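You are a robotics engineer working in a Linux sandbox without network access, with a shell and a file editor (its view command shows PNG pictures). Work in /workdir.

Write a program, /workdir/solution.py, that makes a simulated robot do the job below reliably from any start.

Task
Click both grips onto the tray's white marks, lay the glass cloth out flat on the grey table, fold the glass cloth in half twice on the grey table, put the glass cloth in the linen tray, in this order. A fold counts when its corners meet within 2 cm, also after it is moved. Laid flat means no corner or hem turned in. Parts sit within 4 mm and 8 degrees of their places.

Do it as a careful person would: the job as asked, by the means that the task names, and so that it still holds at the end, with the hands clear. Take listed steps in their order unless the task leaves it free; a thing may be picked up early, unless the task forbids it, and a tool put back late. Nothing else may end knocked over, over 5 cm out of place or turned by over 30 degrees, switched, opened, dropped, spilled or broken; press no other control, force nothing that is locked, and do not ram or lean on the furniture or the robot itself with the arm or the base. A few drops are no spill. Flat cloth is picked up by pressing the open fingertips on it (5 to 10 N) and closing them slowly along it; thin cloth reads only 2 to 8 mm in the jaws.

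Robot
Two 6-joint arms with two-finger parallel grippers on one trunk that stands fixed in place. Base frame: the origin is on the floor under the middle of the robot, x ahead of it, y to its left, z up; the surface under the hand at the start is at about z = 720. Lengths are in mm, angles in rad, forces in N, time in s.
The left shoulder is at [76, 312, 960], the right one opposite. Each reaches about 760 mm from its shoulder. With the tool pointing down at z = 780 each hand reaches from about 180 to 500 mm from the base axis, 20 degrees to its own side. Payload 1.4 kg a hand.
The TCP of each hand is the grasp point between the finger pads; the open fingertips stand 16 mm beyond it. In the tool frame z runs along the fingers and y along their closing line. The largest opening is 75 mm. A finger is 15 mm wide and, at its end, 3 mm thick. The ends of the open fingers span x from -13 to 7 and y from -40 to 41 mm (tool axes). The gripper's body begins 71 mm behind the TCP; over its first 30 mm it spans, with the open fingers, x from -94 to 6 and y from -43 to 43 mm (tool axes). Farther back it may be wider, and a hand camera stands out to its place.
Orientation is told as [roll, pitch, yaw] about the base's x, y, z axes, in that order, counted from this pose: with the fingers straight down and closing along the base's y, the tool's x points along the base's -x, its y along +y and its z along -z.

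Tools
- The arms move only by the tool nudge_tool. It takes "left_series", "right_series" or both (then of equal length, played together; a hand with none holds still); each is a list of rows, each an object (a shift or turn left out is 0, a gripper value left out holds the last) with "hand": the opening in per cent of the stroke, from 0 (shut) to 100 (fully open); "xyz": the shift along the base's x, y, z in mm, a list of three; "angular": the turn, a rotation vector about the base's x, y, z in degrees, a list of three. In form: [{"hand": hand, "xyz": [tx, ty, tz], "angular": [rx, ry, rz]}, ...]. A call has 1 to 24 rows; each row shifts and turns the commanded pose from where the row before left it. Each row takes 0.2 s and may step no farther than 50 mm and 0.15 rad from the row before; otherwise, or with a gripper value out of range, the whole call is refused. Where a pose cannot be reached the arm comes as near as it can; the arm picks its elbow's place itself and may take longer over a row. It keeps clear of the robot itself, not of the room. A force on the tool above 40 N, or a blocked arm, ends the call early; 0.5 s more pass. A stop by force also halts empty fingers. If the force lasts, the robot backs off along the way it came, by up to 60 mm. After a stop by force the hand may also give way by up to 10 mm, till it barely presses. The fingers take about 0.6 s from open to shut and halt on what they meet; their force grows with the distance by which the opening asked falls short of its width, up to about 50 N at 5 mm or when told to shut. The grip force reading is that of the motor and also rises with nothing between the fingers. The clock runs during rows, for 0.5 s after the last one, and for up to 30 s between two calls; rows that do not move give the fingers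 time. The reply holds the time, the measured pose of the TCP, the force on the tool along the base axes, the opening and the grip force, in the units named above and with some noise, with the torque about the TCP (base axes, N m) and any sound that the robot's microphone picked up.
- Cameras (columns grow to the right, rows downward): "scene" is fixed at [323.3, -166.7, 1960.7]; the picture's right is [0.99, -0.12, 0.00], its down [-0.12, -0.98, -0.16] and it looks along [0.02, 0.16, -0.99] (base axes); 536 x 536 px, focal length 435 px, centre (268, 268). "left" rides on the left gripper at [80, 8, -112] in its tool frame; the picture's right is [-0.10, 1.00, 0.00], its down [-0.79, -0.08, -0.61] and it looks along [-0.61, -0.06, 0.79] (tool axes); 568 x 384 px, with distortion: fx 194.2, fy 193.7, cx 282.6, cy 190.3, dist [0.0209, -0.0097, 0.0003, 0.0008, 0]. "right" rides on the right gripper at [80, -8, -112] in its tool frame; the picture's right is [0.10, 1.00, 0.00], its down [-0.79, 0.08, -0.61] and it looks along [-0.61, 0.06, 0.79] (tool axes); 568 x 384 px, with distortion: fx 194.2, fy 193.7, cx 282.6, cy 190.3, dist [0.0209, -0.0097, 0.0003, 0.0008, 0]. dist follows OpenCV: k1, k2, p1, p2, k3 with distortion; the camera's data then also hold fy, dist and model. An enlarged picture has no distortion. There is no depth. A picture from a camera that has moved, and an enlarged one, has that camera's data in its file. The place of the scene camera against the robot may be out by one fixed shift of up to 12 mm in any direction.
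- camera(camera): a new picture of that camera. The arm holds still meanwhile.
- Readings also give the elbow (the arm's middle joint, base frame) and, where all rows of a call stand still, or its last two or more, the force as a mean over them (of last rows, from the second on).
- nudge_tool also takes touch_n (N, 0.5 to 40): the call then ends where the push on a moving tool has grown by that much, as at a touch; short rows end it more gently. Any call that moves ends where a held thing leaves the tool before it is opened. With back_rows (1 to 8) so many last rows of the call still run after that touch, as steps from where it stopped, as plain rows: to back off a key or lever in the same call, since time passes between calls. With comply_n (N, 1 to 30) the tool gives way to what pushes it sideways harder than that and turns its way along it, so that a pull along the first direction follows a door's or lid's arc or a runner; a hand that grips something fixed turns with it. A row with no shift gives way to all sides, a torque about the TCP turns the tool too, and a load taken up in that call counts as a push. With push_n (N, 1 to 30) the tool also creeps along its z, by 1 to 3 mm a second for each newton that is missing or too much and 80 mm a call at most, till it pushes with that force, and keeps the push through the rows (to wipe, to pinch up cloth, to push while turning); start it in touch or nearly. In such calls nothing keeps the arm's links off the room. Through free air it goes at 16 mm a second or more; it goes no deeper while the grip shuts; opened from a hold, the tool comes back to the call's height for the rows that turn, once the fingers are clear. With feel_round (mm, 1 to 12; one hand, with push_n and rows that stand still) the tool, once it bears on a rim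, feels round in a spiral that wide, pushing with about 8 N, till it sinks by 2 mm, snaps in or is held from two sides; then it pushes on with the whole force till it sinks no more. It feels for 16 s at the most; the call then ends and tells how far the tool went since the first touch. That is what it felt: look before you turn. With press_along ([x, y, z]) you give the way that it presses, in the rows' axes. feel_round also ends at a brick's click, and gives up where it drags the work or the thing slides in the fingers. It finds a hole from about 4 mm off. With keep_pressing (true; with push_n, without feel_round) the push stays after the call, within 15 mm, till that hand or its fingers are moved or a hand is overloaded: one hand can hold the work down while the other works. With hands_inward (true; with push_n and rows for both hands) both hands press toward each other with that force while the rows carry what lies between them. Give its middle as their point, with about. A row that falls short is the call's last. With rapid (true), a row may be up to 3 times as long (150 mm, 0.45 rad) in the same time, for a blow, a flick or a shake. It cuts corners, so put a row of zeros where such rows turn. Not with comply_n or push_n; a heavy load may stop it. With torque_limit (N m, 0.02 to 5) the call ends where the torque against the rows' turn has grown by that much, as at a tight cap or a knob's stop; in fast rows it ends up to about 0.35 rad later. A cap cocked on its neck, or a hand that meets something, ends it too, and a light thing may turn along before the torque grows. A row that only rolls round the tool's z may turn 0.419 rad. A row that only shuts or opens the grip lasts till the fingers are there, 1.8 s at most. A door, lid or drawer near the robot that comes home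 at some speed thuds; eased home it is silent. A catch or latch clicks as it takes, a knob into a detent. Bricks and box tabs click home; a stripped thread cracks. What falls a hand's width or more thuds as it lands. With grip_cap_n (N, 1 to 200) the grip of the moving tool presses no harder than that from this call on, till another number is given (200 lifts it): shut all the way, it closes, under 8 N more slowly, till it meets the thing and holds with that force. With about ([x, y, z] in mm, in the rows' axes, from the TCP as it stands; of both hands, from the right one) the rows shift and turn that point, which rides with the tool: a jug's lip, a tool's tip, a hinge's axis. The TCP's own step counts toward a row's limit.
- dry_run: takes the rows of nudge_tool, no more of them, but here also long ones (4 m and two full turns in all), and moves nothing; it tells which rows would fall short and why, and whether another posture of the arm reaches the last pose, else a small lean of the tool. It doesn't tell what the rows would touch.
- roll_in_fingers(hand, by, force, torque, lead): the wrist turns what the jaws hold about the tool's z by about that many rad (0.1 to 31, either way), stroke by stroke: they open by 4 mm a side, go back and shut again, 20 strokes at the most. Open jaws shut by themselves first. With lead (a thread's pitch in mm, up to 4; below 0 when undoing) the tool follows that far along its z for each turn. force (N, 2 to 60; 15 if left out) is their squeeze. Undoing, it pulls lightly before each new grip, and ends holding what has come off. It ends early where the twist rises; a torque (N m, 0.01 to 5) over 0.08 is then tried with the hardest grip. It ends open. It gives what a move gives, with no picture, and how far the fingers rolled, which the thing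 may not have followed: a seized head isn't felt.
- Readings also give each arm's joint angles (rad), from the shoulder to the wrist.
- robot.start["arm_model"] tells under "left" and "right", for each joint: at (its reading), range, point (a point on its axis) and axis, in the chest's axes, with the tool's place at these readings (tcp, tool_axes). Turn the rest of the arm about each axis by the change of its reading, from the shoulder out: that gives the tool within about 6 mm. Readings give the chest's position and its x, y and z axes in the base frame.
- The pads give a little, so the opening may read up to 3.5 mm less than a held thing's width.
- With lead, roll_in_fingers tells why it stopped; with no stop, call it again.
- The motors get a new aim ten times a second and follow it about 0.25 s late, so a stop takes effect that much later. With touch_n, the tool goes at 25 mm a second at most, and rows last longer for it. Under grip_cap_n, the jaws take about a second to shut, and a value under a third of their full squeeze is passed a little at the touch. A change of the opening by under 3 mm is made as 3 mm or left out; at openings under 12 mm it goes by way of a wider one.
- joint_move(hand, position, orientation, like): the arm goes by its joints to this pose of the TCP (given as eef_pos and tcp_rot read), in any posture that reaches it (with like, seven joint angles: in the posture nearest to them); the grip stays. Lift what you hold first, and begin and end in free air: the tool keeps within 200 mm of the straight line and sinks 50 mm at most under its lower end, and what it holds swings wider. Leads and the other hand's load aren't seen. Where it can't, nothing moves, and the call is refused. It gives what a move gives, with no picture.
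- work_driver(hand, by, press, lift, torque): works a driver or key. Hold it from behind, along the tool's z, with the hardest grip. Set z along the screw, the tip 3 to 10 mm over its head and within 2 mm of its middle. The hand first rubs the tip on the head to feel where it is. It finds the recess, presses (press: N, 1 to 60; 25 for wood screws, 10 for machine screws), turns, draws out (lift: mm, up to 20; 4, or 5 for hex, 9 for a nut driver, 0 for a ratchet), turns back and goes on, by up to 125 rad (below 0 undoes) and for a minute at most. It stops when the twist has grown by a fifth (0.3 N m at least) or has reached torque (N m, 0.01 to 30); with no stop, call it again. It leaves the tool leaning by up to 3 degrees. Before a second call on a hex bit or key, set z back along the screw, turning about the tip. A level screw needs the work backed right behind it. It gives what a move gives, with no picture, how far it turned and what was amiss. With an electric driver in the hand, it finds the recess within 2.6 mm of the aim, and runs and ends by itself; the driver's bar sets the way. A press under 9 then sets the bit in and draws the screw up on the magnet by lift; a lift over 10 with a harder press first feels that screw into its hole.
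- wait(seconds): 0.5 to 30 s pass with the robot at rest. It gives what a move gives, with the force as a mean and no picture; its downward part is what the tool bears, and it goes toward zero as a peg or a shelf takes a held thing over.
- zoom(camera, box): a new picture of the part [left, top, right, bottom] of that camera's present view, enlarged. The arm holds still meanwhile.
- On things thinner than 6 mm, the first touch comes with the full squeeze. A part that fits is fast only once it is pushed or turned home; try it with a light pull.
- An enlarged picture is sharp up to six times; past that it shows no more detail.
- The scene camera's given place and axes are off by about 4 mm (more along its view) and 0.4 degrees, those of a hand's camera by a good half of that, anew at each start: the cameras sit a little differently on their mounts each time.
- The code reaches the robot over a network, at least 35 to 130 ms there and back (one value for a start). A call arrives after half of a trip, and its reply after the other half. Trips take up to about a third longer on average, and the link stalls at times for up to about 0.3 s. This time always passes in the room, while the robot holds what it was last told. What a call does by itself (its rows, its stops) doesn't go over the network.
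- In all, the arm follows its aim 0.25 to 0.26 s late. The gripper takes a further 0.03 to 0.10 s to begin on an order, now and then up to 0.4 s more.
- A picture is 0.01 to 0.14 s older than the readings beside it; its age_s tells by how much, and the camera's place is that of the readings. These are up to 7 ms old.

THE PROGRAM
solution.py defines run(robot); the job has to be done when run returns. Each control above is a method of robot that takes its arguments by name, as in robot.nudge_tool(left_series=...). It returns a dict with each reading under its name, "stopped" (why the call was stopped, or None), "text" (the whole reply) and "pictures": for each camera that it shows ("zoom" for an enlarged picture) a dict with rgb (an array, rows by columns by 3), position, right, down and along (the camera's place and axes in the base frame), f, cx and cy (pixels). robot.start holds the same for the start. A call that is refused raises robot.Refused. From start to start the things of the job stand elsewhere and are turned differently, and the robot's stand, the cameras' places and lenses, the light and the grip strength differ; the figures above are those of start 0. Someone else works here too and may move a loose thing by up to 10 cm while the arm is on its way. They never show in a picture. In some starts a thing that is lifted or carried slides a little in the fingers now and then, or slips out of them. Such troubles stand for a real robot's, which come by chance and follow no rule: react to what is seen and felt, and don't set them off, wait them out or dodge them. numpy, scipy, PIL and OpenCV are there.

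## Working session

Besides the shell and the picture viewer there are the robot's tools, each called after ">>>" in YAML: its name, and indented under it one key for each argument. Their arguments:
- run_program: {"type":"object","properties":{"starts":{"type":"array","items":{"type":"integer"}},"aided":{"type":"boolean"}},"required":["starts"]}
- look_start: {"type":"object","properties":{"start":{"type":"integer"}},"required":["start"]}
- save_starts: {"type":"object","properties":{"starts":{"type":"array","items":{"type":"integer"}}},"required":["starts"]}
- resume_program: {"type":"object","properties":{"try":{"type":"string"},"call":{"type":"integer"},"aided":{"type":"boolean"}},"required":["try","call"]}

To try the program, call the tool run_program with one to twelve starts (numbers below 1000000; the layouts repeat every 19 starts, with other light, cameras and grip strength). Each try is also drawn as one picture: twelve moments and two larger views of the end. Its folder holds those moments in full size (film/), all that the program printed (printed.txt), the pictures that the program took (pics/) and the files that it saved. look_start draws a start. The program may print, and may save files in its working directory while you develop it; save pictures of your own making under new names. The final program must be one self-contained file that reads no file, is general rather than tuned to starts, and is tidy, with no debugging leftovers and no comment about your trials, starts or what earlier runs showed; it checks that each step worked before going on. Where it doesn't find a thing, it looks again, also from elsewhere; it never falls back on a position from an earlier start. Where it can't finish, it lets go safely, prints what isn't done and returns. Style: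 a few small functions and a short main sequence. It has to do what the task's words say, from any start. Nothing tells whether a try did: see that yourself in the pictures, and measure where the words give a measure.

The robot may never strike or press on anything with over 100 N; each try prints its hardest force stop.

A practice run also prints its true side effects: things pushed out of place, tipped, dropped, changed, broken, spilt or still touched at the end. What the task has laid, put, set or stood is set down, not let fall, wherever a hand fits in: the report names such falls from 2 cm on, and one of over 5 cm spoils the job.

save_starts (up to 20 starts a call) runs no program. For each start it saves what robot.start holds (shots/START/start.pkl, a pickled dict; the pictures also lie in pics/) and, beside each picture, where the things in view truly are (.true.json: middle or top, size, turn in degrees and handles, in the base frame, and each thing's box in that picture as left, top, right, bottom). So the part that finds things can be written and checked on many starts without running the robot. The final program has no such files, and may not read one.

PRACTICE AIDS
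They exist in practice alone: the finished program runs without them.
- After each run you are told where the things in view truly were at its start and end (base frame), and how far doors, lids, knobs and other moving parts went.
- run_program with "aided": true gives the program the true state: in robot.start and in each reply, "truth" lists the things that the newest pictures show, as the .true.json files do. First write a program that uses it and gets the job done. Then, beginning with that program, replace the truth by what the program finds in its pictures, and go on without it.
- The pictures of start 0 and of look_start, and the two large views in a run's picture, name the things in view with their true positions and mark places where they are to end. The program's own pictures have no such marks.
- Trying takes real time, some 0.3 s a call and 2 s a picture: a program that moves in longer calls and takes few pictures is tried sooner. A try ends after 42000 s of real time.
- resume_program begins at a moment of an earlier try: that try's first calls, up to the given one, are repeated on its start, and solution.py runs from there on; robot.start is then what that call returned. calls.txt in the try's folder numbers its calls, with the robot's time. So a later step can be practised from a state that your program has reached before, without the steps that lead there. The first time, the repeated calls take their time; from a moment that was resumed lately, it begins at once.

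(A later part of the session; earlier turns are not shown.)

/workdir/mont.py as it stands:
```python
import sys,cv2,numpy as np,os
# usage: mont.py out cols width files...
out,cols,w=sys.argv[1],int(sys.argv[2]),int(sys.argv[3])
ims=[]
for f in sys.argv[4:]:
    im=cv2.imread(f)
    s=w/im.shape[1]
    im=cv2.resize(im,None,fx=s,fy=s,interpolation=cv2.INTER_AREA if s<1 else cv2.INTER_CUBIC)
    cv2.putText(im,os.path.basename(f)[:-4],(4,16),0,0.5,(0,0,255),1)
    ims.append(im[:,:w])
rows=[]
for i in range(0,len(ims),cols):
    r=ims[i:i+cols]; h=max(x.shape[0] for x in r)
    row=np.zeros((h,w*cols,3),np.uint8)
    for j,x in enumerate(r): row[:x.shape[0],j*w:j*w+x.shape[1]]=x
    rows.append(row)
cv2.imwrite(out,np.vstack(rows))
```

```bash
cd /workdir && sed -n 1,270p src/5_cloth.py
```

```text
# ---------------------------------------------------------------- taking hold of the cloth

TOUCH = TABLE + TIP  # the TCP's height when the fingertips stand on the table
PINCH = 42.0  # the opening with which the pinch of a hem begins
MIDDLE_PINCH = 48.0  # and that of the middle line
INSET = (30.0, 9.0)  # from a corner to its pinch: along the long edge, and inward
NEAR_EDGE = 285.0  # where the spread cloth is to begin, clear of the trunk


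def sight_tray(rig, tray):
    """Learn both arms' errors from the tray, in postures like those for the cloth."""
    for hand in HANDS:
        for across, z, degrees, lean in ((-190, 880, 40, 25), (-170, 830, 15, 30)):
            place = tray.point(-110, across, z)
            rig.travel({hand: holding(rig, hand, np.r_[max(place[0], 335), place[1:]], facing(degrees, lean))})
            rig.sight_fingers(hand)
            rig.locate(hand, tray.outline, yellowness)
        park(rig, [hand])


def leaning(rig, hand, place, degrees, leans=(20, 27, 34, 41, 47, 10, 0, -10, -20, -28)):
    """The tool at a place with the first lean that reaches it."""
    for lean in leans:
        pose = Pose(place, facing(degrees, lean))
        if rig.reaches(hand, pose) and rig.reaches(hand, pose, 12 * UP) and rig.reaches(hand, raised(pose, 90)):
            return pose
    raise Trouble("a place on the cloth is out of reach")


def tilted(rot, way, degrees):
    """A tool's orientation with the wrist tipped along a level way."""
    return turn(np.radians(degrees) * np.cross(UP, way)) @ rot


def holding(rig, hand, place, rot, way=heading(180)):
    """The pose at a place, tilted along a way or leant as little as the reach needs."""
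    for tilt, lean in sorted(product(range(-42, 46, 7), range(-25, 46, 5)), key=lambda change: 2 * change[0] ** 2 + change[1] ** 2):
        pose = Pose(place, tilted(rot, way, tilt) @ turn([0.0, -np.radians(lean), 0.0]))
        if rig.reaches(hand, pose):
            if tilt or lean: print("      holding", hand, place, tilt, lean)  # DEV
            return pose
    raise Trouble("a place for the cloth is out of reach")


def through(*stages):
    return {h: [stage[h] for stage in stages] for h in stages[0]}


def approach(rig, cloth, goals, opening):
    """Come over a cloth that lies level, and match the hands' pictures to it."""
    rig.jaws(list(goals), opening)
    rig.travel({h: holding(rig, h, goal.pos + 120 * UP, goal.rot) for h, goal in goals.items()})
    for hand in goals:
        rig.locate(hand, cloth.outline, greenness)
    rig.move({h: raised(goal, 50) for h, goal in goals.items()})
    for hand in goals:
        rig.locate(hand, cloth.outline, greenness)


def bear_down(rig, goals, force, fingers=2):
    """Press the open fingertips down till they have found the table's height, and with two fingers its slope; gives the poses in which they rest."""
    rig.settle({h: raised(goal, 8) for h, goal in goals.items()})
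    rig.move({h: raised(goal, 1) for h, goal in goals.items()}, step=8)
    for _ in range(4):
        with suppress(Trouble):
            rig.press(goals, force)
        misses = [rig.rests_at(h, goal, fingers) for h, goal in goals.items()]
        print("      felt", [(round(m[0], 1), round(np.degrees(m[1]), 2)) for m in misses], [rig.now[h + "_contact_force"][2] for h in goals], [rig.pose(h).pos - goal.pos for h, goal in goals.items()])  # DEV
        goals = {h: Pose(at(rig.pose(h).pos, goal.pos[2]), goal.rot) for h, goal in goals.items()}
        if all((fingers < 2 or abs(slope) < 0.008) and abs(height) < 2 for height, slope in misses):
            break
    return goals


def pinch(rig, goals, force=10, fingers=2):
    """Press the open fingertips on the cloth, gather a pleat, take it with the weight off and lift it a little; gives the poses of the pinch."""
    goals = bear_down(rig, goals, 12, fingers)
    peek(rig, goals, "pressed")  # DEV
    narrow = max(max(rig.width(h) for h in goals) - 32, 13)
    for _ in range(6):
        with suppress(Trouble):  # a call may end as the cloth shifts under the fingers
            rig.press(goals, force)
            rig.jaws(list(goals), *np.arange(max(rig.width(h) for h in goals) - 7, narrow + 3, -7), narrow)
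            break
    peek(rig, goals, "gathered")  # DEV
    with suppress(Trouble):
        rig.move({h: raised(goal, 1.5) for h, goal in goals.items()}, step=8)
    for _ in range(3):
        with suppress(Trouble):
            rig.jaws(list(goals), 0)
            break
    print("      shut", [rig.pose(h).pos - goal.pos for h, goal in goals.items()])  # DEV
    with suppress(Trouble):
        rig.move({h: raised(goal, 22) for h, goal in goals.items()}, step=15)
    peek(rig, goals, f"pinched {[rig.width(h) for h in goals]}")  # DEV
    return goals


def check_hold(rig, hands, layers=1):
    if min(rig.width(h) for h in hands) < 1.8 * layers - 0.9:
        raise Trouble("the fingers do not hold the cloth")


def smooth_out(rig, goals, outward):
    """Set pinched hems down, and open the fingers on them so that the outer ones iron the pleats flat."""
    rig.settle({h: raised(goal, 8) for h, goal in goals.items()}, within=2, tries=2)
    rig.move({h: raised(goal, 1) for h, goal in goals.items()}, step=8)
    rig.press(goals, 5)
    openings = np.linspace(14, PINCH, 4)
    paths = {h: [Pose(goal.pos + opening / 2 * outward[h], goal.rot) for opening in openings] for h, goal in goals.items()}
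    rig.move(paths, load=5 * UP, openings=openings)
    peek(rig, goals, "opened")  # DEV
    rig.move({h: [raised(rig.pose(h), height) for height in (0, 45)] for h in goals}, step=12)


def set_down(rig):
    """Draw what the hands still hold of the cloth down onto the table, and let go of it."""
    poses = {h: rig.pose(h) for h in HANDS if 1 < rig.width(h) < 8 and rig.pose(h).pos[2] > TOUCH + 45}
    if poses:
        with suppress(Trouble):
            rig.move({h: holding(rig, h, at((LANE, pose.pos[1]), TOUCH + 20), facing(bearing(pose.rot[:, 1]) - 90, 10)) for h, pose in poses.items()}, step=20)
    let_go(rig, HANDS)


# ---------------------------------------------------------------- spreading

def outward_of(corner):
    return side_of(corner.hand) * heading(corner.inward + 90)


def corner_pose(rig, hand, corner, inset=INSET):
    return leaning(rig, hand, at(corner.place - inset[0] * outward_of(corner) + inset[1] * heading(corner.inward), TOUCH), corner.inward)


def close_look(rig, hand, corner, within):
    """Find a corner again in the hand's picture."""
    view = rig.glance(hand)
    seen = find_corners(view, corner.place, within + 45, corner.inward + np.arange(-15, 16, 3), step=0.5 if within < 30 else 1.0, by_stripe=0)
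    print("   near", hand, [(round(float(k.score), 2), (k.place - corner.place)[:2].round(1).tolist(), int(k.inward), k.hand, k.hemmed) for k in seen]); save("close", view.image)  # DEV
    seen = [other for other in seen if other[3:] == corner[3:] and norm(other.place - corner.place) < within]
    if not seen:
        raise Trouble("the corner is no longer there")
    return seen[0]


def take_corner(rig, hand, corner):
    """Pinch up the hem next to a corner, with the outer finger just on its edge."""
    rig.jaws([hand], 62)
    rig.travel({hand: raised(corner_pose(rig, hand, corner), 90)})
    for _ in range(3):
        rig.jaws([hand], 62)
        rig.move({hand: raised(corner_pose(rig, hand, corner), 55)})
        corner = close_look(rig, hand, corner, 45)
        rig.settle({hand: raised(corner_pose(rig, hand, corner), 8)}, within=1.5)
        corner = close_look(rig, hand, corner, 15)
        rig.jaws([hand], PINCH)
        goals = pinch(rig, {hand: corner_pose(rig, hand, corner, (28 + 3 * (hand == 'right') + 3 * var(rig, 0), 9))})
        if 1.2 < rig.width(hand) < 3.3:
            return goals[hand]
        if rig.width(hand) > 1.2:
            smooth_out(rig, goals, {hand: outward_of(corner)})
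    raise Trouble("a corner would not be pinched")


def draw_out(rig, hand, corner, target):
    """Slide a corner to another place under the open fingertips, and turn it square to the robot."""
    rig.jaws([hand], 24)
    rig.travel({hand: raised(corner_pose(rig, hand, corner), 90)})
    rig.move({hand: raised(corner_pose(rig, hand, corner), 55)})
    bear_down(rig, {hand: corner_pose(rig, hand, close_look(rig, hand, corner, 45), (23, 13))}, 8)
    rig.move({hand: leaning(rig, hand, at(target, TOUCH), 0)}, step=12, load=7 * UP)
    peek(rig, [hand], "slid")  # DEV
    rig.move({hand: [raised(rig.pose(hand), height) for height in (0, 45)]}, step=12)
    park(rig, [hand])


def tighten(rig, stage, span, most):
    """Draw the hands apart till the cloth holds them back; gives the span that keeps it just taut."""
    for span in np.arange(span + 12, most, 12):
        rig.move(stage(span), step=10)
        reached = (rig.pose("left").pos - rig.pose("right").pos)[1]
        if span - reached > 14:
            break
    print("   span", span, round(reached, 1))  # DEV
    return reached + 5


def hang_and_lay(rig, corners, middle):
    """Lift the cloth by two corners till it hangs free, and draw it down over the table."""
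    first = take_corner(rig, "right", corners["right"])
    rig.move({"right": Pose(first.pos - 20 * outward_of(corners["right"]) + 15 * UP, first.rot)}, step=15)
    take_corner(rig, "left", corners["left"])

    def both(x, height, lean, span):
        return {h: Pose(np.array([x, middle + side_of(h) * span / 2, TOUCH + height]), facing(0, lean)) for h in HANDS}

    def furthest(xs, height, lean):
        return next(x for x in xs if all(rig.reaches(h, pose) for h, pose in both(x, height, lean, span).items()))

    span = LONG - 2 * INSET[0] - PINCH - 20
    far, end = furthest(range(720, 400, -10), SHORT, 82) - 8, furthest(range(int(NEAR_EDGE), 400, 5), 0, 0) + INSET[1]
    rig.move(through(both(430, 170, 45, span - 15), both(540, SHORT, 68, span), both(far, SHORT, 82, span)), step=25)
    span = tighten(rig, lambda span: both(far, SHORT, 82, span), span, LONG - 20)
    peek(rig, [], f"hang {far} {end}")  # DEV
    rig.move(through(both(far, SHORT - 35, 80, span), both(end + 90, 90, 30, span), both(end + 5, 30, 3, span), both(end, 18, 0, span)), step=20)
    smooth_out(rig, both(end + 2, 0, 0, span), {h: side_of(h) * heading(90) for h in HANDS})
    park(rig)


def spread_further(rig, cloth, middle):
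    """Take one step toward a flat cloth."""
    corners = near_pair(cloth)
    if not corners:
        raise Trouble("no two corners lie open")
    left = corners["left"]
    if norm(left.place - corners["right"].place) < 300:
        target = left.place + 130 * heading(left.inward + 135)
        draw_out(rig, "right", left, (max(target[0], 350), target[1]))
    else:
        hang_and_lay(rig, corners, middle)


def flat_corner(rig, cloth, hand, ahead):
    """Where a corner of the spread cloth lies, if it lies open; a hand looks for one that the scene camera does not show."""
    place, inward = cloth.point(ahead, side_of(hand)), cloth.line + 90 + 90 * ahead

    def shown(view):
        seen = find_corners(view, place, 80, inward + np.arange(-15, 16, 5), step=1.0)
        print("   shows", [(round(float(k.score), 2), (k.place - place)[:2].round(1).tolist(), int(k.inward), k.hand, k.hemmed) for k in seen])  # DEV
        return [corner.place for corner in seen if corner.score > 0.72 and norm(corner.place - place) < 40][:1]

    if found := shown(cloth.view):
        return found
    rig.travel({hand: holding(rig, hand, at(cloth.point(0.3 * ahead, side_of(hand)), TOUCH + 90), facing(cloth.line - 90 * side_of(hand), 10))})
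    view = rig.locate(hand, cloth.outline, greenness)
    park(rig, [hand])
    return shown(view)


def lies_flat(rig, cloth):
    """Whether all four corners lie open, with edges of full length between them."""
    if not cloth.measures(FLAT, 16):
        return False
    ring = [place for corner in (("left", -1), ("right", -1), ("right", 1), ("left", 1)) for place in flat_corner(rig, cloth, *corner)]
    if len(ring) == 4: print("   sides", norm(ring - np.roll(ring, -1, 0), axis=1))  # DEV
    return len(ring) == 4 and (norm(ring - np.roll(ring, -1, 0), axis=1) > np.array([LONG, SHORT] * 2) - 22).all()


# ---------------------------------------------------------------- folding

def end_near(rig, guess, degrees):
    """The middle of the cloth's end that lies near a place, looking along the cloth toward it."""
    points = grid(at(guess, CLOTH_LEVEL), (50, 110), degrees)
    green = rig.look(guess, 120).sample(points, greenness) > 0
    across = green[:10].mean(0) > 0.8
    if across.sum() < 40:
        raise Trouble("the cloth's end is not in sight")
    last = len(green) - 1 - green[::-1, across].argmax(0)
    print("      end", last[::14] - 50)  # DEV
    return points[int(np.median(last)), 110]


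def end_of(rig, cloth, hand):
    return end_near(rig, cloth.point(0, side_of(hand)), cloth.line + 90 * side_of(hand))


def stripe_border(view, place, line, reach=20, level=CLOTH_LEVEL - 1):
    """The point near a place where, going along a bearing, the green gives way to a stripe."""
```

```bash
cd /workdir && sed -n 270,510p src/5_cloth.py; cat src/6_main.py
```

```text
    """The point near a place where, going along a bearing, the green gives way to a stripe."""
    points = grid(at(place, level), (reach, 6), line, 0.25)
    green = (view.sample(points, greenness) > 0).mean(1) > 0.5
    ends = np.nonzero(green[:-1] & ~green[1:])[0]
    if not len(ends):
        raise Trouble("a stripe is not in sight")
    return points[ends[0], 24]


def lopsidedness(rig, hand, line):
    """How much more cloth lies beyond a pinch of the middle line than before it."""
    view, place = rig.glance(hand), rig.pose(hand).pos
    far, near = (stripe_border(view, place + 55 * heading(way), way, 35) for way in (line, line + 180))
    print("      lopsided", hand, round((far - place) @ heading(line), 1), round((near - place) @ heading(line), 1))  # DEV
    return (far + near - 2 * place) @ heading(line) - STRIPE


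def take_middle(rig, hand, goal, line):
    """Pinch up the long middle line at one of its ends."""
    level = goal.rot
    for roll in (0.0, -1.0, 1.0, -2.0):
        rig.jaws([hand], MIDDLE_PINCH)
        rig.settle({hand: raised(goal, 9)})
        goal = Pose(at(stripe_border(rig.glance(hand), goal.pos, line), TOUCH), tilted(level, heading(line), roll))
        held = pinch(rig, {hand: goal}, force=14, fingers=1)
        if 1.2 < rig.width(hand) < 3.3 and abs(lopsidedness(rig, hand, line)) < 10:
            return held[hand]
        print("   RETRY middle", hand, rig.width(hand))  # DEV
        smooth_out(rig, held, {hand: np.zeros(3)})
    raise Trouble("the cloth's middle would not be pinched")


def first_fold(rig, cloth, middle):
    """Lift the long middle line till both halves hang together, and draw them down away from the robot."""
    ends, line = {h: end_of(rig, cloth, h) for h in HANDS}, cloth.line
    goals = {h: leaning(rig, h, at(ends[h] - 14 * side_of(h) * heading(line + 90), TOUCH), line - 90 * side_of(h), (10, 0, 20)) for h in HANDS}
    approach(rig, cloth, goals, MIDDLE_PINCH)
    goals = {h: take_middle(rig, h, goal, line) for h, goal in goals.items()}
    span, end = norm(goals["left"].pos - goals["right"].pos) + 4 + 8 * var(rig, 1), 500

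    def both(x, height):
        hanging = height > 100  # both ends are swept back and the left one lands first, or its corner would be run over
        places = {h: np.array([x, middle + side_of(h) * span / 2, TOUCH + height - 7 * side_of(h) * hanging]) for h in HANDS}
        return {h: holding(rig, h, places[h], facing(side_of(h) * (20 * hanging - 90), 10)) for h in HANDS}

    rig.move(through(both(460, 185), both(end - 238, 175)), step=20)
    check_hold(rig, HANDS)
    peek(rig, HANDS, "hang")  # DEV
    rig.move(through(*(both(end - short, height) for short, height in ((232, 166), (155, 138)))), step=15)
    peek(rig, HANDS, "touch")  # DEV
    rig.move(through(*(both(end - short, height) for short, height in ((105, 108), (58, 62), (14, 18), (0, 9)))), step=15)
    rig.move(through(*(both(end + opening / 2, 8) for opening in (16, 32, 48))), openings=(16, 32, 48))
    rig.move(through(both(end + 24, 9), both(end + 22, 55)), step=15)
    park(rig)


def askew(rig, line):
    """How far the half that the right hand is laying down lies too far ahead, judged by its stripe and that of the lower half."""
    view, place, way, behind = rig.glance("right"), rig.pose("right").pos, heading(line + 90), np.arange(-120, -44, 15)
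    lower = stripe_border(view, place + 27 * way, line, 40) @ heading(line)
    upper = [stripe_border(view, place + back * way, line, 40, TABLE + 5) @ heading(line) for back in behind]
    print("      top stripe", np.array(upper) - lower, "hand", round(place @ heading(line) - lower, 1)); save("peek", view.image)  # DEV
    return np.polyval(np.polyfit(behind, upper, 1), 27) - lower + 9


def second_fold(rig, cloth):
    """Sweep up both layers of the strip's right end and roll it over onto the left one, till the fold lies at the middle."""
    line, half, start = cloth.line, cloth.size[0] / 2, at(cloth.point(0, -1), TOUCH)
    way, across = heading(line + 90), heading(line)

    def over(forward, height, tilt=0.0):
        return {"right": holding(rig, "right", start + forward * way + height * UP, tilted(facing(line, 15), -way, tilt), -way)}

    def stripe_at(forward):
        return stripe_border(rig.glance("right"), start + forward * way, line, 35) @ across

    approach(rig, cloth, over(19, 1, 2.4), 52)
    rig.settle(over(19, 9, 2.4))
    held = stripe_at(25) + 9  # the pinch draws the corners in a little
    held -= pinch(rig, over(19, 1, 2.4))["right"].pos @ across
    check_hold(rig, ["right"], layers=2)
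    far = end_of(rig, cloth, "left")
    lower = stripe_border(rig.look(far, 120), far - 20 * way, line, 35) @ across
    rig.move(through(over(70, 70), over(160, 140), over(half, 175)), step=20)
    start = at(far - 2 * half * way, TOUCH)
    rig.move(over(2 * half - 150, 125), step=15)
    forward = 2 * half - 66
    for _ in range(5):
        with suppress(Trouble):
            seen = stripe_at(2 * half - 20)
            print("   lower", round(seen - lower, 1), "held", round(held, 1))  # DEV
            lower = seen if abs(seen - lower) < 16 else lower
        start += (lower - held - start @ across) * across
        rig.settle(over(forward, 60), within=2, tries=2)
        excess = 0.4 * (2 * half - 50 - forward)
        with suppress(Trouble):
            excess = (far - end_near(rig, far - half * way, line - 90)) @ way - half + 4.5
        print("   at", round(forward - 2 * half), "excess", round(excess, 1))  # DEV
        if excess < 2.5:
            break
        forward += np.clip(1.4 * excess, 6, 25)
    for tries_left in (2, 1, 0):
        rig.settle(over(forward + 6, 18), within=2, tries=1)
        miss = 0.0
        with suppress(Trouble):
            miss = np.clip(askew(rig, line), -20, 20)
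        print("   askew", round(miss, 1))  # DEV
        if abs(miss) < 4 or not tries_left:
            break
        rig.move(over(forward - 30, 95), step=15)
        start -= 0.8 * miss * across
        rig.move(over(forward - 30, 95))
        rig.settle(over(forward, 60), within=2, tries=2)
    rig.jaws(["right"], 14, 34, 34)
    with suppress(Trouble): print("   askew open", round(askew(rig, line), 1))  # DEV
    rig.move(through(over(forward + 12, 11), over(2 * half + 10, 11), over(2 * half + 16, 35), over(2 * half + 16, 70)), step=10)
    park(rig, ["right"])


def uncurl(rig, cloth):
    """Pin the packet with one finger, stroke its curled corners down with the other, and bend them the other way."""
    line, way, end = cloth.line, heading(cloth.line + 90), end_of(rig, cloth, "left")
    pin = leaning(rig, "left", at(end - 75 * way - 55 * heading(line), TOUCH + 4), line, (15, 20, 27, 10))

    def opened(opening, lift=0.0):
        return {"left": Pose(pin.pos + opening / 2 * way + lift / 2 * UP, tilted(pin.rot, -way, np.degrees(lift / opening)))}

    def stroke(openings, force, lift=0.0):
        with suppress(Trouble):
            rig.move(through(*(opened(opening, lift * min(1, opening / 25 - 0.6)) for opening in openings)), load=force * UP, openings=openings)

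    approach(rig, cloth, opened(26), 26)
    pin = Pose(bear_down(rig, opened(26), 8)["left"].pos - 13 * way, pin.rot)
    stroke(np.linspace(26, 62, 6), 6, lift=3.5)
    with suppress(Trouble):
        rig.press(opened(62), 11)
    stroke((55, 48, 41, 34), 11)
    peek(rig, ["left"], "gathered")  # DEV
    stroke((42, 50, 58), 7)
    rig.move({"left": [raised(rig.pose("left"), height) for height in (0, 45)]}, step=12)
    peek(rig, ["left"], "up")  # DEV
    park(rig, ["left"])


# ---------------------------------------------------------------- putting it away

LANE = 345.0  # the x along which the packet is pushed past the tray
OVERHANG = 30.0  # how far the packet's loose end juts over the table's edge to be taken


def slide_to_edge(rig, cloth, edge):
    """Push the packet under the fingertips past the tray, till its loose end juts over the table's left edge."""
    line, way = cloth.line, heading(cloth.line + 90)
    loose, closed = (end_of(rig, cloth, hand) for hand in HANDS)
    start = holding(rig, "left", at(loose - 75 * way, TOUCH + 4), facing(line - 30, 10))
    approach(rig, cloth, {"left": start}, 20)
    rig.settle({"left": raised(start, 8)}, within=2, tries=2)
    rig.move({"left": raised(start, 1)}, step=8)
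    rig.press({"left": start}, 6)
    fold, trim = edge + OVERHANG - LONG / 2, rig.trim["left"].copy()
    last = fold + (rig.pose("left").pos - closed) @ way
    path = [holding(rig, "left", at((LANE, start.pos[1] + share * (last - start.pos[1])), TOUCH + 4), facing(-30, 10)) for share in (0.1, 0.5, 1)]
    rig.move({"left": path}, step=15, load=6 * UP)
    for _ in range(4):
        miss = at(path[-1].pos - rig.pose("left").pos, 0)
        print("   miss", miss)  # DEV
        with suppress(Trouble):
            miss[1] = np.clip(fold - end_near(rig, (LANE, fold), -90)[1], miss[1] - 15, miss[1] + 15)
        print("   seen", miss)  # DEV
        if -4 < miss[1] < 2.5:
            break
        rig.trim["left"][:3] += 0.8 * miss
        rig.move({"left": path[-1]}, step=8, load=6 * UP)
    rig.trim["left"], stop = trim, rig.pose("left")
    peek(rig, ["left"], "slid")  # DEV
    rig.press({"left": stop}, 6)  # the pull has to be off before the weight is, or the top layers would be drawn on
    rig.move({"left": [raised(stop, height) for height in (0, 45)]}, step=12)
    park(rig, ["left"])


def take_packet(rig, tray, place):
    """Bring one finger up under the end that juts out at a place on the table's edge, and shut the other on all four layers."""
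    def jaw(out, height, opening=STROKE):
        return {"left": Pose(place + out * heading(90) + height * UP - TIP * rot[:, 2] - (opening / 2 + 1.5) * rot[:, 1], rot)}

    for lean in (10, 15, 20, 25, 30, 5, 0):
        rot = tilted(facing(15, lean), heading(105), 50)
        if all(rig.reaches("left", jaw(*stage)["left"]) for stage in ((50, 50), (50, -38), (10, -38))):
            break
    else:
        raise Trouble("the table's edge is out of reach")
    print("   lean", lean)  # DEV
    rig.jaws(["left"], STROKE)
    rig.travel(jaw(50, 50))
    rig.locate("left", tray.outline, yellowness)
    rig.move(jaw(50, -5))
    rig.locate("left", tray.outline, yellowness)
    rig.settle(jaw(45, -33), within=2, tries=2)
    rig.settle(jaw(11, -33), within=1.5)
    peek(rig, ["left"], "under")  # DEV
    rig.move(through(jaw(7, -22), jaw(8, -12), jaw(9, 3)), step=8)
    peek(rig, ["left"], "up")  # DEV
    with suppress(Trouble):
        rig.move(through(*(jaw(8, 3, opening) for opening in (55, 35, 14))), openings=(55, 35, 14))
    rig.jaws(["left"], 0)
    peek(rig, ["left"], f"shut {rig.width('left')}")  # DEV
    if not 2.8 < rig.width("left") < 6.5:
        rig.jaws(["left"], 35)
        rig.move(through(jaw(45, 3, 35), jaw(50, 50, 35)), step=12)
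        raise Trouble("the fingers do not hold all four layers")


def lay_in_tray(rig, tray):
    """Let the packet hang from its level loose end, and draw it down into the tray away from the robot."""
    start, hem = rig.pose("left").pos, heading(0) @ rig.pose("left").rot
    lean, last = np.degrees(np.arctan2(hem[2], -hem[0])), 85

    def carried(place, degrees, tilt=-8):  # with the wrist tipped back, the corners cannot fold under
        ahead = heading(degrees + 90)
        return holding(rig, "left", place, tilted(facing(degrees, lean), ahead, tilt), ahead)

    def over(along, height):
        return carried(tray.point(along, 14, FLOOR + TIP + height), tray.yaw - 90)

    rig.move({"left": [carried(start + (0, -18, 14), 0, 20), carried(start + (0, -36, 25), 0)]}, step=15)
    rig.move({"left": [carried(start + (0, -90, 110), 0), carried(at(start + (0, -160, 0), TOUCH + 200), 0),
                       carried(at(start + (0, -180, 0), TOUCH + 295), -30), over(-130, 295), over(-146, 245)]}, step=20)
    peek(rig, ["left"], "hang")  # DEV
    check_hold(rig, ["left"], layers=2)
    rig.move({"left": [over(-105, 218), over(-52, 185), over(last - 55, 90), over(last - 12, 40), over(last, 18)]}, step=14)
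    peek(rig, ["left"], "low")  # DEV
    rig.move({"left": [over(last + opening / 2, 18) for opening in (14, 26)]}, openings=(14, 26))
    rig.move({"left": [over(last + 35, 18), over(last + 38, 45), over(last + 30, 90)]}, step=15)
    park(rig)


# ---------------------------------------------------------------- the job

def make_room(rig):
    """Slide the tray away along the table's left edge; gives that edge's y."""
    tray = find_tray(rig)
    edge = left_edge(rig, tray)
    print("   edges", edge, [(t["top"][0] - 390, t["top"][1] + 475) for t in true_things(rig, "grey table")])  # DEV
    sight_tray(rig, tray)
    bring_tray(rig, Tray(np.array([LANE + 276, min(edge - 132, 378)]), 0.0, ()))
    return edge


def fold_and_stow(rig, edge, folds=0):
    """Look at the cloth and take the step that its shape calls for, till it lies folded in the tray."""
    spreads = 0  # DEV
    for _ in range(12):
        try:
            tray, cloth = find_tray(rig), Cloth(rig)
            dump(rig)  # DEV
            middle = min(-45, tray.right_edge() - 290)
            print("   box", cloth.centre, cloth.size, round(cloth.line, 1), "folds", folds, "edge", edge)  # DEV
            if tray.level_under(cloth.centre) == FLOOR:
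                return
            if folds >= 2 and cloth.measures(PACKET, 30):
                if folds == 2:
                    folds = 3
                    print("STEP uncurl")  # DEV
                    uncurl(rig, cloth)
                elif cloth.point(0, 1)[1] < edge + 14:
                    print("STEP slide")  # DEV
                    slide_to_edge(rig, cloth, edge)
                else:
                    print("STEP stow")  # DEV
                    stows = locals().get("stows", 0) + 1  # DEV
                    if stows > 2: break  # DEV
                    take_packet(rig, tray, at((cloth.centre[0] - 12, edge), TABLE))
                    lay_in_tray(rig, tray)
            elif folds and cloth.measures(STRIP, 18):
                folds = 2
                print("STEP fold2")  # DEV
                second_fold(rig, cloth)
            elif lies_flat(rig, cloth):
                folds = 1
                print("STEP fold1")  # DEV
                first_fold(rig, cloth, middle)
            else:
                spreads += 1  # DEV
                if spreads > 3: break  # DEV
                folds = 0
                print("STEP spread")  # DEV
                spread_further(rig, cloth, middle)
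        except Trouble as trouble:
            print(f"Looking again: {trouble}.")
            if "no two corners" in str(trouble): break  # DEV
            set_down(rig)
    raise Trouble("the cloth is not folded in the tray")


def run(robot):
    rig = Rig(robot)
    try:
        park(rig)
        home = find_tray(rig)
        fit_grips(rig)
        fold_and_stow(rig, make_room(rig))
        print("STEP home")  # DEV
        bring_tray(rig, home)
        Cloth(rig)  # DEV
    except Trouble as trouble:
        builtins.print("FAILED", trouble)  # DEV
        let_go(rig, HANDS)
```

```bash
cd /workdir; ./st.py 163; cat st.py | head -50; cat pp.py; cat sec.sh; cat x5.py; cat nog.sh b.sh
```

```text
163_start61 t 250.9 grips ; spread 0.41 h63 ; spread B00 w2.2 w2.7 0.94 h26 ; spread w2.7 w2.2 0.96 h26
163_start63 t 375.2 grips ; spread 0.4 h64 ; spread B01 w2.2 w2.1 0.98 h7 ; fold1 w2.2 w2.2 [-11,1,1][-8,5,2] 11/10 ; fold2 w5.6 [-5,63,-32][-6,76,-9] 71/77|10/30|79/70 ; uncurl [-4,51,-29][-4,71,-12] 59/72|14/24|62/70 ; slide [-7,49,-41][-2,65,-23] 64/69|9/25|68/66 ; stow w2.5 !the fingers do not hold all four layers. [-5,49,-43][-1,63,-24] 65/67|8/25|69/65 ; stow w2.5 !the fingers do not hold all four layers. [-5,48,-42][-1,62,-24] 64/66|8/25|68/64 ; stow ?
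163_start64 t 370.4 grips ; spread 0.4 h57 ; spread B10 w1.8 w2.6 0.98 h6 ; fold1 w2.1 w2.1 [-17,-2,0][-8,2,3] 17/9 ; fold2 w3.9 [-5,-17,0][6,-11,-13] 18/18|16/15|20/19 ; uncurl [0,-18,0][12,-26,-2] 18/29|20/6|18/32 ; slide [-2,-16,9][11,-27,3] 18/29|21/9|19/32 ; stow w3.4 [-6,3,0][-9,-10,-4] 7/14|15/4|6/16 ; home [-6,3,0][-9,-10,-4] 7/14|15/4|6/16
163_start65 t 373.6 grips ; spread 0.42 h63 ; spread B01 w2.1 w2.1 0.98 h15 ; fold1 w2.1 w2.1 [-17,2,1][-11,3,2] 17/12 ; fold2 w4.5 [-3,11,-3][3,15,-12] 12/19|16/14|24/16 ; uncurl [-4,9,-2][4,13,-8] 10/16|19/13|21/17 ; slide [-3,3,-17][4,5,-23] 18/24|17/12|27/22 ; stow w3.6 [18,-1,3][20,-12,-5] 18/24|20/9|21/27 ; home [18,1,3][21,-10,-5] 18/24|19/8|21/26
163_start67 t 382.6 grips ; spread 0.41 h64 ; spread B00 w2.1 w2.1 0.97 h7 ; fold1 w2.1 w2.1 [-13,5,1][-9,7,2] 14/12 ; fold2 w4.0 [0,7,-1][4,5,-11] 7/13|14/13|17/13 ; uncurl [0,6,-2][6,-3,-4] 6/8|14/8|8/13 ; slide [-1,4,-5][5,-5,-4] 6/8|14/8|10/13 ; stow w3.8 [16,-3,-1][10,-4,-5] 16/12|9/5|16/14 ; home [16,-2,-1][11,-5,-5] 16/13|9/5|17/14
163_start68 t 365.8 grips ; spread 0.41 h52 ; spread B00 w2.2 w2.7 0.97 h7 ; fold1 w2.2 w2.2 [-13,6,1][-9,7,2] 14/12 ; fold2 w3.5 [0,1,-1][2,4,-10] 1/11|12/14|15/12 ; uncurl [1,0,-2][4,1,-5] 2/6|12/10|10/14 ; slide [1,0,-3][3,-1,-8] 3/9|12/11|12/13 ; stow w3.8 [4,-5,0][8,-10,-6] 6/14|11/8|9/17 ; home [4,-4,0][8,-9,-6] 6/13|11/8|8/16
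163_start70 t 480.2 grips ; spread 0.4 h66 ; spread B01 w2.0 w2.7 0.97 h26 ; spread w2.4 w2.0 0.98 h15 ; fold1 w2.0 w2.0 [-7,5,2][-9,4,1] 9/10 ; fold2 w4.1 [2,66,-9][-3,95,-7] 67/95|8/35|100/64 ; uncurl [-3,64,-10][-5,88,-7] 65/88|9/31|94/60 ; slide [-8,63,-20][-12,89,-15] 67/91|8/32|96/62 ; stow w2.4 !the fingers do not hold all four layers. [-6,64,-19][-12,90,-14] 67/92|8/33|98/62 ; stow w3.1 [459,71,3][444,52,-8] 464/447|5/22|448/464 ; home [416,51,58][414,27,37] 423/417|5/27|417/422
163_start71 t 371.8 grips ; spread 0.42 h56 ; spread B01 w2.4 w2.2 0.98 h16 ; fold1 w2.2 w2.2 [-12,3,1][-7,5,7] 12/11 ; fold2 w4.1 [-7,4,-2][-2,3,-12] 8/13|12/12|19/6 ; uncurl [-8,0,-2][-1,0,-10] 8/10|12/9|16/7 ; slide [-8,-1,-1][-1,-3,-10] 8/10|12/10|16/6 ; stow w4.1 [2,4,-1][4,-2,-10] 5/11|9/8|12/6 ; home [1,5,-1][3,-2,-10] 5/11|10/8|12/6
163_start73 t 503.5 grips ; spread 0.39 h67 ; spread B11 w0.0 w0.0 w2.7 w3.1 0.95 h27 ; spread w2.0 w2.7 0.97 h11 ; fold1 w2.0 w2.0 [-7,3,1][-8,5,4] 8/10 ; fold2 w3.7 [-9,21,-35][-11,53,-8] 42/55|7/45|58/41 ; uncurl [-6,-7,1][-10,53,-9] 9/55|7/64|59/10 ; slide [-7,-7,1][-11,49,-18] 10/53|8/63|58/10 ; stow w3.1 [-3,25,0][257,106,-13] 25/278|8/279|285/19 ; home [-3,25,0][259,101,-13] 25/278|7/279|284/20
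163_start76 t 312.2 grips ; spread 0.42 h55 ; spread B11 w2.0 w2.3 0.98 h7 ; fold1 w2.3 w2.3 [-7,5,2][-8,4,2] 9/9 ; fold2 w3.9 [-4,4,-1][-3,7,-14] 6/16|7/14|19/4 ; uncurl [-4,4,-1][-1,4,-6] 6/7|9/7|13/4 ; slide [-4,3,-2][-1,2,-6] 5/6|8/6|11/4 ; stow !the hand camera does not see things where the [-4,3,-2][-1,2,-6] 5/6|8/6|11/4 ; stow !the hand camera does not see things where the [-4,3,-2][-1,2,-6] 5/6|8/6|11/4 ; stow ?
163_start77 t 382.6 grips ; spread 0.42 h53 ; spread B00 w2.9 w2.2 0.97 h6 ; fold1 w2.5 w2.2 [-14,1,1][-6,3,2] 14/7 ; fold2 w4.3 [-7,-12,0][0,-8,-5] 14/9|13/8|16/13 ; uncurl [-6,-11,2][2,-12,-3] 13/13|13/6|16/14 ; slide [-6,-10,4][1,-13,-1] 12/13|13/7|16/14 ; stow w4.7 [-9,6,0][-7,-5,-3] 11/9|13/3|11/11 ; home [-9,6,0][-7,-5,-3] 11/9|13/3|11/11
163_start78 t 383.0 grips ; spread 0.42 h55 ; spread B11 w2.3 w2.1 0.99 h6 ; fold1 w2.7 w2.1 [-6,-2,2][-8,3,2] 7/9 ; fold2 w4.0 [23,56,-16][17,66,-7] 63/69|5/18|66/66 ; uncurl [15,5,4][14,6,-8] 16/17|5/9|14/18 ; slide [16,7,-1][15,5,-14] 17/21|6/10|18/20 ; stow w4.0 [9,-19,6][10,-19,-5] 22/22|6/6|20/22 ; home [11,-17,6][14,-16,-4] 21/22|6/6|21/21
#!/usr/bin/env python3
# st.py NNN... : one line per step of each try
import sys, glob, re, numpy as np
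for n in sys.argv[1:]:
    for d in sorted(glob.glob(f"runs/{n}_start*"), key=lambda d: int(d.split("start")[1])):
        out, step, extra, t = [], "grips", [], ""
        for l in open(d + "/log.txt"):
            if l.startswith("STEP"): step = l.split()[1]; extra = []
            elif "peek pinched" in l: extra.append("w" + re.search(r"\[(.*?)\]", l).group(1).replace(", ", "/"))
            elif "peek shut" in l: extra.append("w" + l.split()[2])
            elif l.startswith("Looking again"): extra.append("!" + l[15:60].strip())
            elif "BITS" in l: extra.append("B" + "".join(l.split()[1:]))
            elif l.startswith("STATE"): t = l.split()[1]
            elif "TRUE cloth" in l and step:
                c = np.array(eval(l[l.index("[["):l.index("]]") + 2])); op = float(l[l.index("]]") + 2:].split()[0]); top = float(l[l.index("]]") + 2:].split()[1])
                D = lambda i, j: np.linalg.norm(c[i] - c[j])
                if step == "spread": r = f"{op} h{top - 720:.0f}"
                elif step == "fold1": r = f"{(c[0] - c[1]).tolist()}{(c[3] - c[2]).tolist()} {D(0,1):.0f}/{D(3,2):.0f}".replace(" ", "", 4)
                elif step == "grips": r = ""
                else: r = f"{(c[0] - c[3]).tolist()}{(c[1] - c[2]).tolist()} {D(0,3):.0f}/{D(1,2):.0f}|{D(0,1):.0f}/{D(3,2):.0f}|{D(0,2):.0f}/{D(1,3):.0f}".replace(" ", "", 4)
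                out.append(" ".join([step, *extra, r]).strip()); step = None
        if step: out.append(" ".join([step, *extra, "?"]))
        print(d[5:], "t", t, " ; ".join(out))
#!/usr/bin/env python3
# pp.py step cols width pick RUN:start ... : chosen pictures (python slice/list of indexes among peeks+close+cloth) of a step
import sys,glob,subprocess
step,cols,width,pick,*runs=sys.argv[1:]
kind="peek"
if ":" in step: step,kind=step.split(":")
files=[]
for r in runs:
    run,s,*nth=r.split(":")
    d=f"runs/{run}_start{s}"
    pics=sorted(glob.glob(d+"/d[0-9]*.png"))
    cloths=[i for i,p in enumerate(pics) if p.endswith("_cloth.png")]
    steps,k=[],-1
    for l in open(d+"/log.txt"):
        if "TRUE cloth" in l:k+=1
        if l.startswith("STEP "+step):steps.append(k)
    if not steps: continue
    k=steps[int(nth[0]) if nth else (1 if step=="spread" else 0)]
    part=pics[cloths[k]+1:cloths[k+1]+1 if k+1<len(cloths) else None]
    part=[p for p in part if any(x in p for x in kind.split(",")) or p.endswith("_cloth.png")]
    files+=[part[int(i)] for i in pick.split(",")] if pick!="all" else part
subprocess.run(["python3","mont.py","m.png",cols,width,*files])
print(len(files))
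#!/bin/bash
# sec.sh RUN step starts... : log of that step
R=$1; S=$2; shift 2
for s in "$@"; do echo == $s; awk -v s="STEP $S" '/^STEP/{f=($0==s)} f' runs/${R}_start$s/log.txt | grep -v "locate\|STATE\|   tray\|corners\|felt\|  end \|box\|${X:-XXX}" | sed 's/np.float64//g; s/array//g; s/  */ /g; s/01,12,23,30,02,13://; s/TRUE cloth/T/; s/; the commanded.*//' | cut -c1-${W:-170}; done
#!/usr/bin/env python3
# x5.py devfile TESTS RUN_startS:call ... : builds a resume program; the calibration is that of the first STATE after (or with '-' before) that call
import sys, subprocess
dev, tests, *specs = sys.argv[1:]
states = {}
for spec in specs:
    run, call = spec.split(":")
    t = next(float(l.split()[1]) for l in open(f"runs/{run}/calls.txt") if l.split()[0] == call.rstrip("-"))
    lines = [l for l in open(f"runs/{run}/log.txt") if l.startswith("STATE")]
    line = [l for l in lines if float(l.split()[1]) <= t + .3][-1] if call.endswith("-") else next((l for l in lines if float(l.split()[1]) >= t - .3), lines[-1])
    states[t] = (run, eval(line[line.index("["):line.rindex("]") + 1]))
    print(run, call, t)
open("dev/_v.py", "w").write(open("src/6_main.py").read().split("def run(")[0] + open(f"dev/{dev}.py").read() + f"\nSTATES = {states}\nTESTS = {tests}\n" + '''
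def run(robot):
    rig = Rig(robot)
    rig.name, state = STATES[min(STATES, key=lambda t: abs(t - rig.now["t"]))]
    restore(rig, state)
    print("RESUMED", rig.name)
    try:
        TESTS(rig)
    except (Trouble, IndexError, TypeError, StopIteration) as t:
        import traceback; print(traceback.format_exc()[-600:])
        builtins.print("FAILED", repr(t))
    dump(rig)
''')
print(subprocess.run(["./b.sh", "dev/_v.py"], capture_output=True, text=True).stdout.split("\n")[0])
#!/bin/bash
# full chain without the grips
sed 's/^        fit_grips(rig)$/        pass/' src/6_main.py > dev/_nog.py && ./b.sh dev/_nog.py
#!/bin/bash
./mk.sh src/1_core.py src/0_dev.py src/2_vision.py src/3_tray.py src/4_see.py src/5_cloth.py "$@"
```

```bash
cd /workdir && ./sec.sh 163 fold2 63 70 73 78 64 77 68 | cut -c1-200; ./pp.py fold2 7 280 all 163:63 163:70 163:68
```

```text
== 63
STEP fold2
 peek pressed [[437, -276, 737]] c0 [366 195 722] 0-3 [ -1 490 -1] 1-2 [ 2 495 0] 0-1 [-11 1 1] 3-2 [-8 6 2]
 peek gathered [[437, -272, 738]] c0 [364 184 722] 0-3 [ -8 490 0] 1-2 [ -5 494 0] 0-1 [-11 1 1] 3-2 [-8 5 1]
 shut [([2.1, 1.3, 2.2])]
 peek pinched [5.6] [[435, -276, 756]] c0 [364 175 722] 0-3 [-10 486 1] 1-2 [ -9 489 0] 0-1 [-11 1 1] 3-2 [-10 4 0]
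 lower -3.7 held 6.2
 holding right [421.2 116.1 796.5] 7 0
 at -66 excess 4.5
 lower 1.1 held 6.2
 holding right [422.3 122.4 796.5] 0 10
 at -60 excess 2.5
 lower 3.1 held 6.2
 holding right [425.4 128.4 796.5] 7 5
 at -54 excess 1.5
 holding right [425.3 134.4 754.5] 7 5
 top stripe [-16. -14. -11.8 -11.5 -11.2 -9.8] hand -4.2
 askew 4.9
 holding right [425.4 98.4 831.5] 7 0
 holding right [421.5 98.4 831.5] 0 5
 holding right [421.4 128.4 796.5] 7 5
 holding right [421.4 134.4 754.5] 7 5
 top stripe [-16.5 -15.2 -14.2 -15. -14.8 -13.5] hand -8.5
 askew -2.6
 top stripe [-17. -16. -14.5 -15. -15.2 -14.5] hand -11.5
 askew open -3.4
 holding right [421.4 140.4 747.5] 7 5
 holding right [421.3 192.1 747.5] 14 15
 holding right [421.3 198.1 771.5] 14 15
 holding right [421.3 198.1 806.5] 14 20
 T [[371, 228, 722], [381, 227, 721], [387, 151, 730], [376, 165, 754]] 0.26 754.0  [10.1 76.8 29.9 70.8 79.1 70.4] {}
== 70
STEP fold2
 peek pressed [[442, -274, 737]] c0 [357 218 723] 0-3 [ 2 495 1] 1-2 [ -1 495 0] 0-1 [-7 5 2] 3-2 [-10 5 1]
 peek gathered [[443, -268, 738]] c0 [356 210 723] 0-3 [ -6 495 2] 1-2 [ -6 495 0] 0-1 [-7 4 2] 3-2 [-7 4 0]
 shut [([2.7, 2.7, 3.1])]
 peek pinched [4.1] [[440, -273, 754]] c0 [356 202 723] 0-3 [ -5 490 2] 1-2 [ -8 490 0] 0-1 [-7 4 2] 3-2 [-10 4 0]
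 holding right [441. 39. 861.5] 0 5
 lower -0.8 held 1.8
 holding right [431.2 123. 796.5] 7 10
 at -66 excess 6.5
 lower 0.2 held 1.8
 holding right [431.4 132.1 796.5] 7 15
 at -57 excess 1.5
 holding right [431.4 138.1 754.5] 7 15
 top stripe [-18.2 -15.2 -12. -10. -7.8 -6.2] hand -0.8
 askew 15.0
 holding right [431.4 102.1 831.5] 7 10
 holding right [419.3 102.1 831.5] 7 5
 holding right [419.3 132.1 796.5] 7 10
 holding right [419.3 138.1 754.5] 7 10
 top stripe [-24.2 -23.2 -21.8 -20.5 -18.5 -16.8] hand -18.5
 askew -0.8
 top stripe [-24.5 -23.5 -22. -20.5 -18.5 -17. ] hand -19.0
 askew open -0.7
 holding right [419.3 144.1 747.5] 7 15
 holding right [419.3 199. 747.5] 14 25
 holding right [419.3 205. 771.5] 14 25
 holding right [419.3 205. 806.5] 21 15
 T [[370, 265, 723], [377, 261, 721], [380, 166, 728], [368, 199, 732]] 0.26 747.0  [ 8.3 95.3 35.3 66.6 99.6 63.6] {}
== 73
STEP fold2
 peek pressed [[452, -277, 737]] c0 [359 191 722] 0-3 [-22 493 -3] 1-2 [-23 495 0] 0-1 [-7 3 1] 3-2 [-8 5 4]
 peek gathered [[451, -273, 738]] c0 [357 178 722] 0-3 [-29 489 1] 1-2 [-30 493 0] 0-1 [-7 2 1] 3-2 [-8 6 0]
 shut [([4.4, 3.2, 4.9])]
 peek pinched [3.7] [[451, -275, 756]] c0 [358 163 722] 0-3 [-37 487 -13] 1-2 [-42 483 -2] 0-1 [-7 2 1] 3-2 [-12 -2 12]
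 lower -2.0 held 9.9
 holding right [422.1 106.4 796.5] 0 5
 at -66 excess 16.5
 lower -2.2 held 9.9
 holding right [419.1 129.4 796.5] 0 10
 at -43 excess 2.5
 lower 0.6 held 9.9
 holding right [419.5 135.4 796.5] 7 5
 at -37 excess 0.5
 holding right [419.3 141.4 754.5] 7 5
 top stripe [-13. -11.8 -12.2 -12.2 -11. -10. ] hand -10.0
 askew 0.9
 top stripe [-16.2 -15.5 -15.7 -15.5 -14.5 -13.2] hand -14.2
 askew open -2.3
 holding right [419.1 147.4 747.5] 7 10
 holding right [417.8 182.3 747.5] 14 10
 holding right [417.6 188.3 771.5] 14 10
 holding right [417.6 188.3 806.5] 7 20
 T [[361, 190, 722], [368, 188, 721], [379, 135, 729], [370, 169, 757]] 0.25 757.0  [ 7.3 54.7 45. 41.8 58.3 40.8] {}
== 78
STEP fold2
 peek pressed [[436, -315, 737]] c0 [344 171 723] 0-3 [ 4 490 0] 1-2 [ 2 495 0] 0-1 [-6 -2 2] 3-2 [-8 3 2]
 peek gathered [[436, -311, 738]] c0 [344 160 723] 0-3 [ -2 488 1] 1-2 [ -5 493 0] 0-1 [-5 -1 2] 3-2 [-8 4 1]
 shut [([1.8, 1. , 3.2])]
 peek pinched [4.0] [[433, -314, 756]] c0 [344 150 723] 0-3 [ -6 481 2] 1-2 [-12 485 0] 0-1 [-5 -2 2] 3-2 [-11 2 0]
 lower 1.8 held 2.7
 at -66 excess 14.5
 lower -2.5 held 2.7
 holding right [427.4 97.8 796.5] 0 5
 at -46 excess 0.5
 holding right [427.5 103.8 754.5] 0 5
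 top stripe [-15. -12. -9.8 -6.2 -3.5 -1.5] hand 0.5
 askew 20.0
 top stripe [-25. -23.7 -23. -21.5 -19.2 -18.5] hand -27.0
 askew -2.9
 top stripe [-22.3 -21. -20.3 -18.5 -14.5 -9.8] hand -23.3
 askew open 8.8
 holding right [411.8 153.6 747.5] 7 5
 holding right [411.8 159.6 771.5] 7 10
 holding right [411.8 159.6 806.5] 7 10
 T [[359, 201, 723], [364, 202, 721], [347, 136, 728], [336, 145, 739]] 0.27 770.0  [ 5.5 68.5 18. 62.6 66.3 66. ] {}
== 64
STEP fold2
 peek pressed [[441, -299, 737]] c0 [354 174 721] 0-3 [ 4 490 -3] 1-2 [ 13 495 0] 0-1 [-17 -2 0] 3-2 [-8 3 3]
 peek gathered [[441, -294, 738]] c0 [353 161 721] 0-3 [ -3 488 0] 1-2 [ 5 493 0] 0-1 [-16 -2 0] 3-2 [-8 3 0]
 shut [([2. , 0.7, 3.4])]
 peek pinched [3.9] [[439, -298, 758]] c0 [353 161 721] 0-3 [ -5 489 -7] 1-2 [ 3 492 -7] 0-1 [-17 -1 0] 3-2 [-9 2 0]
 lower 0.5 held 2.7
 holding right [437.6 98.3 796.5] 0 5
 at -66 excess 16.5
 lower -1.9 held 2.7
 holding right [436. 121.4 796.5] 7 0
 at -43 excess 2.5
 holding right [436.1 127.4 796.5] 0 10
 at -37 excess 2.5
 lower 4.6 held 2.7
 holding right [440.8 133.3 796.5] 7 5
 at -31 excess -5.5
 holding right [440.8 139.3 754.5] 7 5
 top stripe [-15.2 -13.8 -12.2 -10.5 -8.5 -6.3] hand 3.7
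 askew 11.0
 holding right [440.3 103.3 831.5] 7 0
 holding right [431.6 103.5 831.5] 0 5
 holding right [432. 133.5 796.5] 7 5
 holding right [432.1 139.5 754.5] 7 5
 top stripe [-16.5 -15.5 -14.2 -13.2 -11.8 -10.2] hand -3.5
 askew 4.5
 holding right [431.6 103.5 831.5] 0 5
 holding right [428. 103.5 831.5] 0 5
 holding right [428.4 133.5 796.5] 7 5
 holding right [428.5 139.5 754.5] 7 5
 top stripe [-18. -17.5 -16.8 -16. -14.8 -13.8] hand -10.0
 askew -0.8
 top stripe [-19.8 -19. -18.5 -17.5 -16.2 -15.3] hand -15.0
 askew open -2.1
 holding right [428.6 145.5 747.5] 7 5
 holding right [429. 174.4 747.5] 7 15
 holding right [429.1 180.4 771.5] 14 10
 holding right [429.1 180.4 806.5] 14 10
 T [[360, 183, 721], [376, 184, 721], [370, 195, 734], [365, 200, 721]] 0.26 744.0  [16. 18.1 14.8 17.7 20.3 19.4] {}
== 77
STEP fold2
 peek pressed [[433, -359, 737]] c0 [351 117 722] 0-3 [ -2 493 -1] 1-2 [ 6 494 0] 0-1 [-14 1 1] 3-2 [-6 2 2]
 peek gathered [[433, -355, 738]] c0 [350 107 722] 0-3 [ -9 493 0] 1-2 [ 0 495 0] 0-1 [-14 0 1] 3-2 [-5 2 1]
 shut [([1. , 1. , 2.8])]
 peek pinched [4.3] [[432, -357, 758]] c0 [351 106 722] 0-3 [-13 491 1] 1-2 [ -6 493 0] 0-1 [-13 0 1] 3-2 [-6 2 0]
 lower 5.5 held 8.5
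 at -66 excess 2.5
 lower 1.7 held 8.5
 at -60 excess 2.5
 lower 0.5 held 8.5
 at -54 excess 2.5
 lower 0.5 held 8.5
 at -48 excess -0.5
 top stripe [-19.5 -19.8 -20.7 -21.7 -22.2 -22. ] hand -9.5
 askew -16.4
 top stripe [-14.2 -13.7 -13.5 -13.2 -12.5 -11.5] hand 3.5
 askew -0.4
 top stripe [-14.8 -14.2 -14. -14. -13.2 -12.5] hand 0.8
 askew open -1.8
 holding right [441.9 118.2 747.5] 0 10
 holding right [441.9 124.2 771.5] 7 5
 holding right [441.9 124.2 806.5] 7 5
 T [[347, 116, 722], [360, 116, 721], [360, 124, 726], [354, 128, 722]] 0.25 743.0  [13. 9.4 8.2 13.9 15.8 13.5] {}
== 68
STEP fold2
 peek pressed [[431, -304, 737]] c0 [340 174 722] 0-3 [ 1 493 -1] 1-2 [ 6 494 0] 0-1 [-13 6 1] 3-2 [-8 7 2]
 peek gathered [[432, -300, 738]] c0 [338 165 722] 0-3 [ -8 494 1] 1-2 [ -3 495 0] 0-1 [-12 5 1] 3-2 [-7 6 0]
 shut [([4.9, 3.4, 4.2])]
 peek pinched [3.5] [[431, -301, 757]] c0 [336 147 721] 0-3 [-16 489 -13] 1-2 [-14 486 -13] 0-1 [-13 2 0] 3-2 [-11 -1 0]
 lower -1.3 held 11.7
 at -66 excess 11.5
 lower 0.0 held 11.7
 at -50 excess 1.5
 top stripe [-12.8 -12.8 -12.8 -12.5 -12.8 -13.2] hand -12.0
 askew -4.3
 top stripe [-12.5 -12.3 -12.5 -9.5 -10.8 -12.8] hand -9.0
 askew -1.4
 top stripe [-13.2 -13. -13.2 -10.7 -11.7 -13.7] hand -8.8
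 askew open -2.8
 holding right [419. 157.6 747.5] 7 5
 holding right [419. 163.6 771.5] 7 10
 holding right [419. 163.6 806.5] 7 10
 T [[336, 160, 722], [348, 157, 721], [346, 153, 731], [336, 159, 723]] 0.26 745.0  [12.4 11. 14.1 1.4 15.2 12.3] {}
21
```

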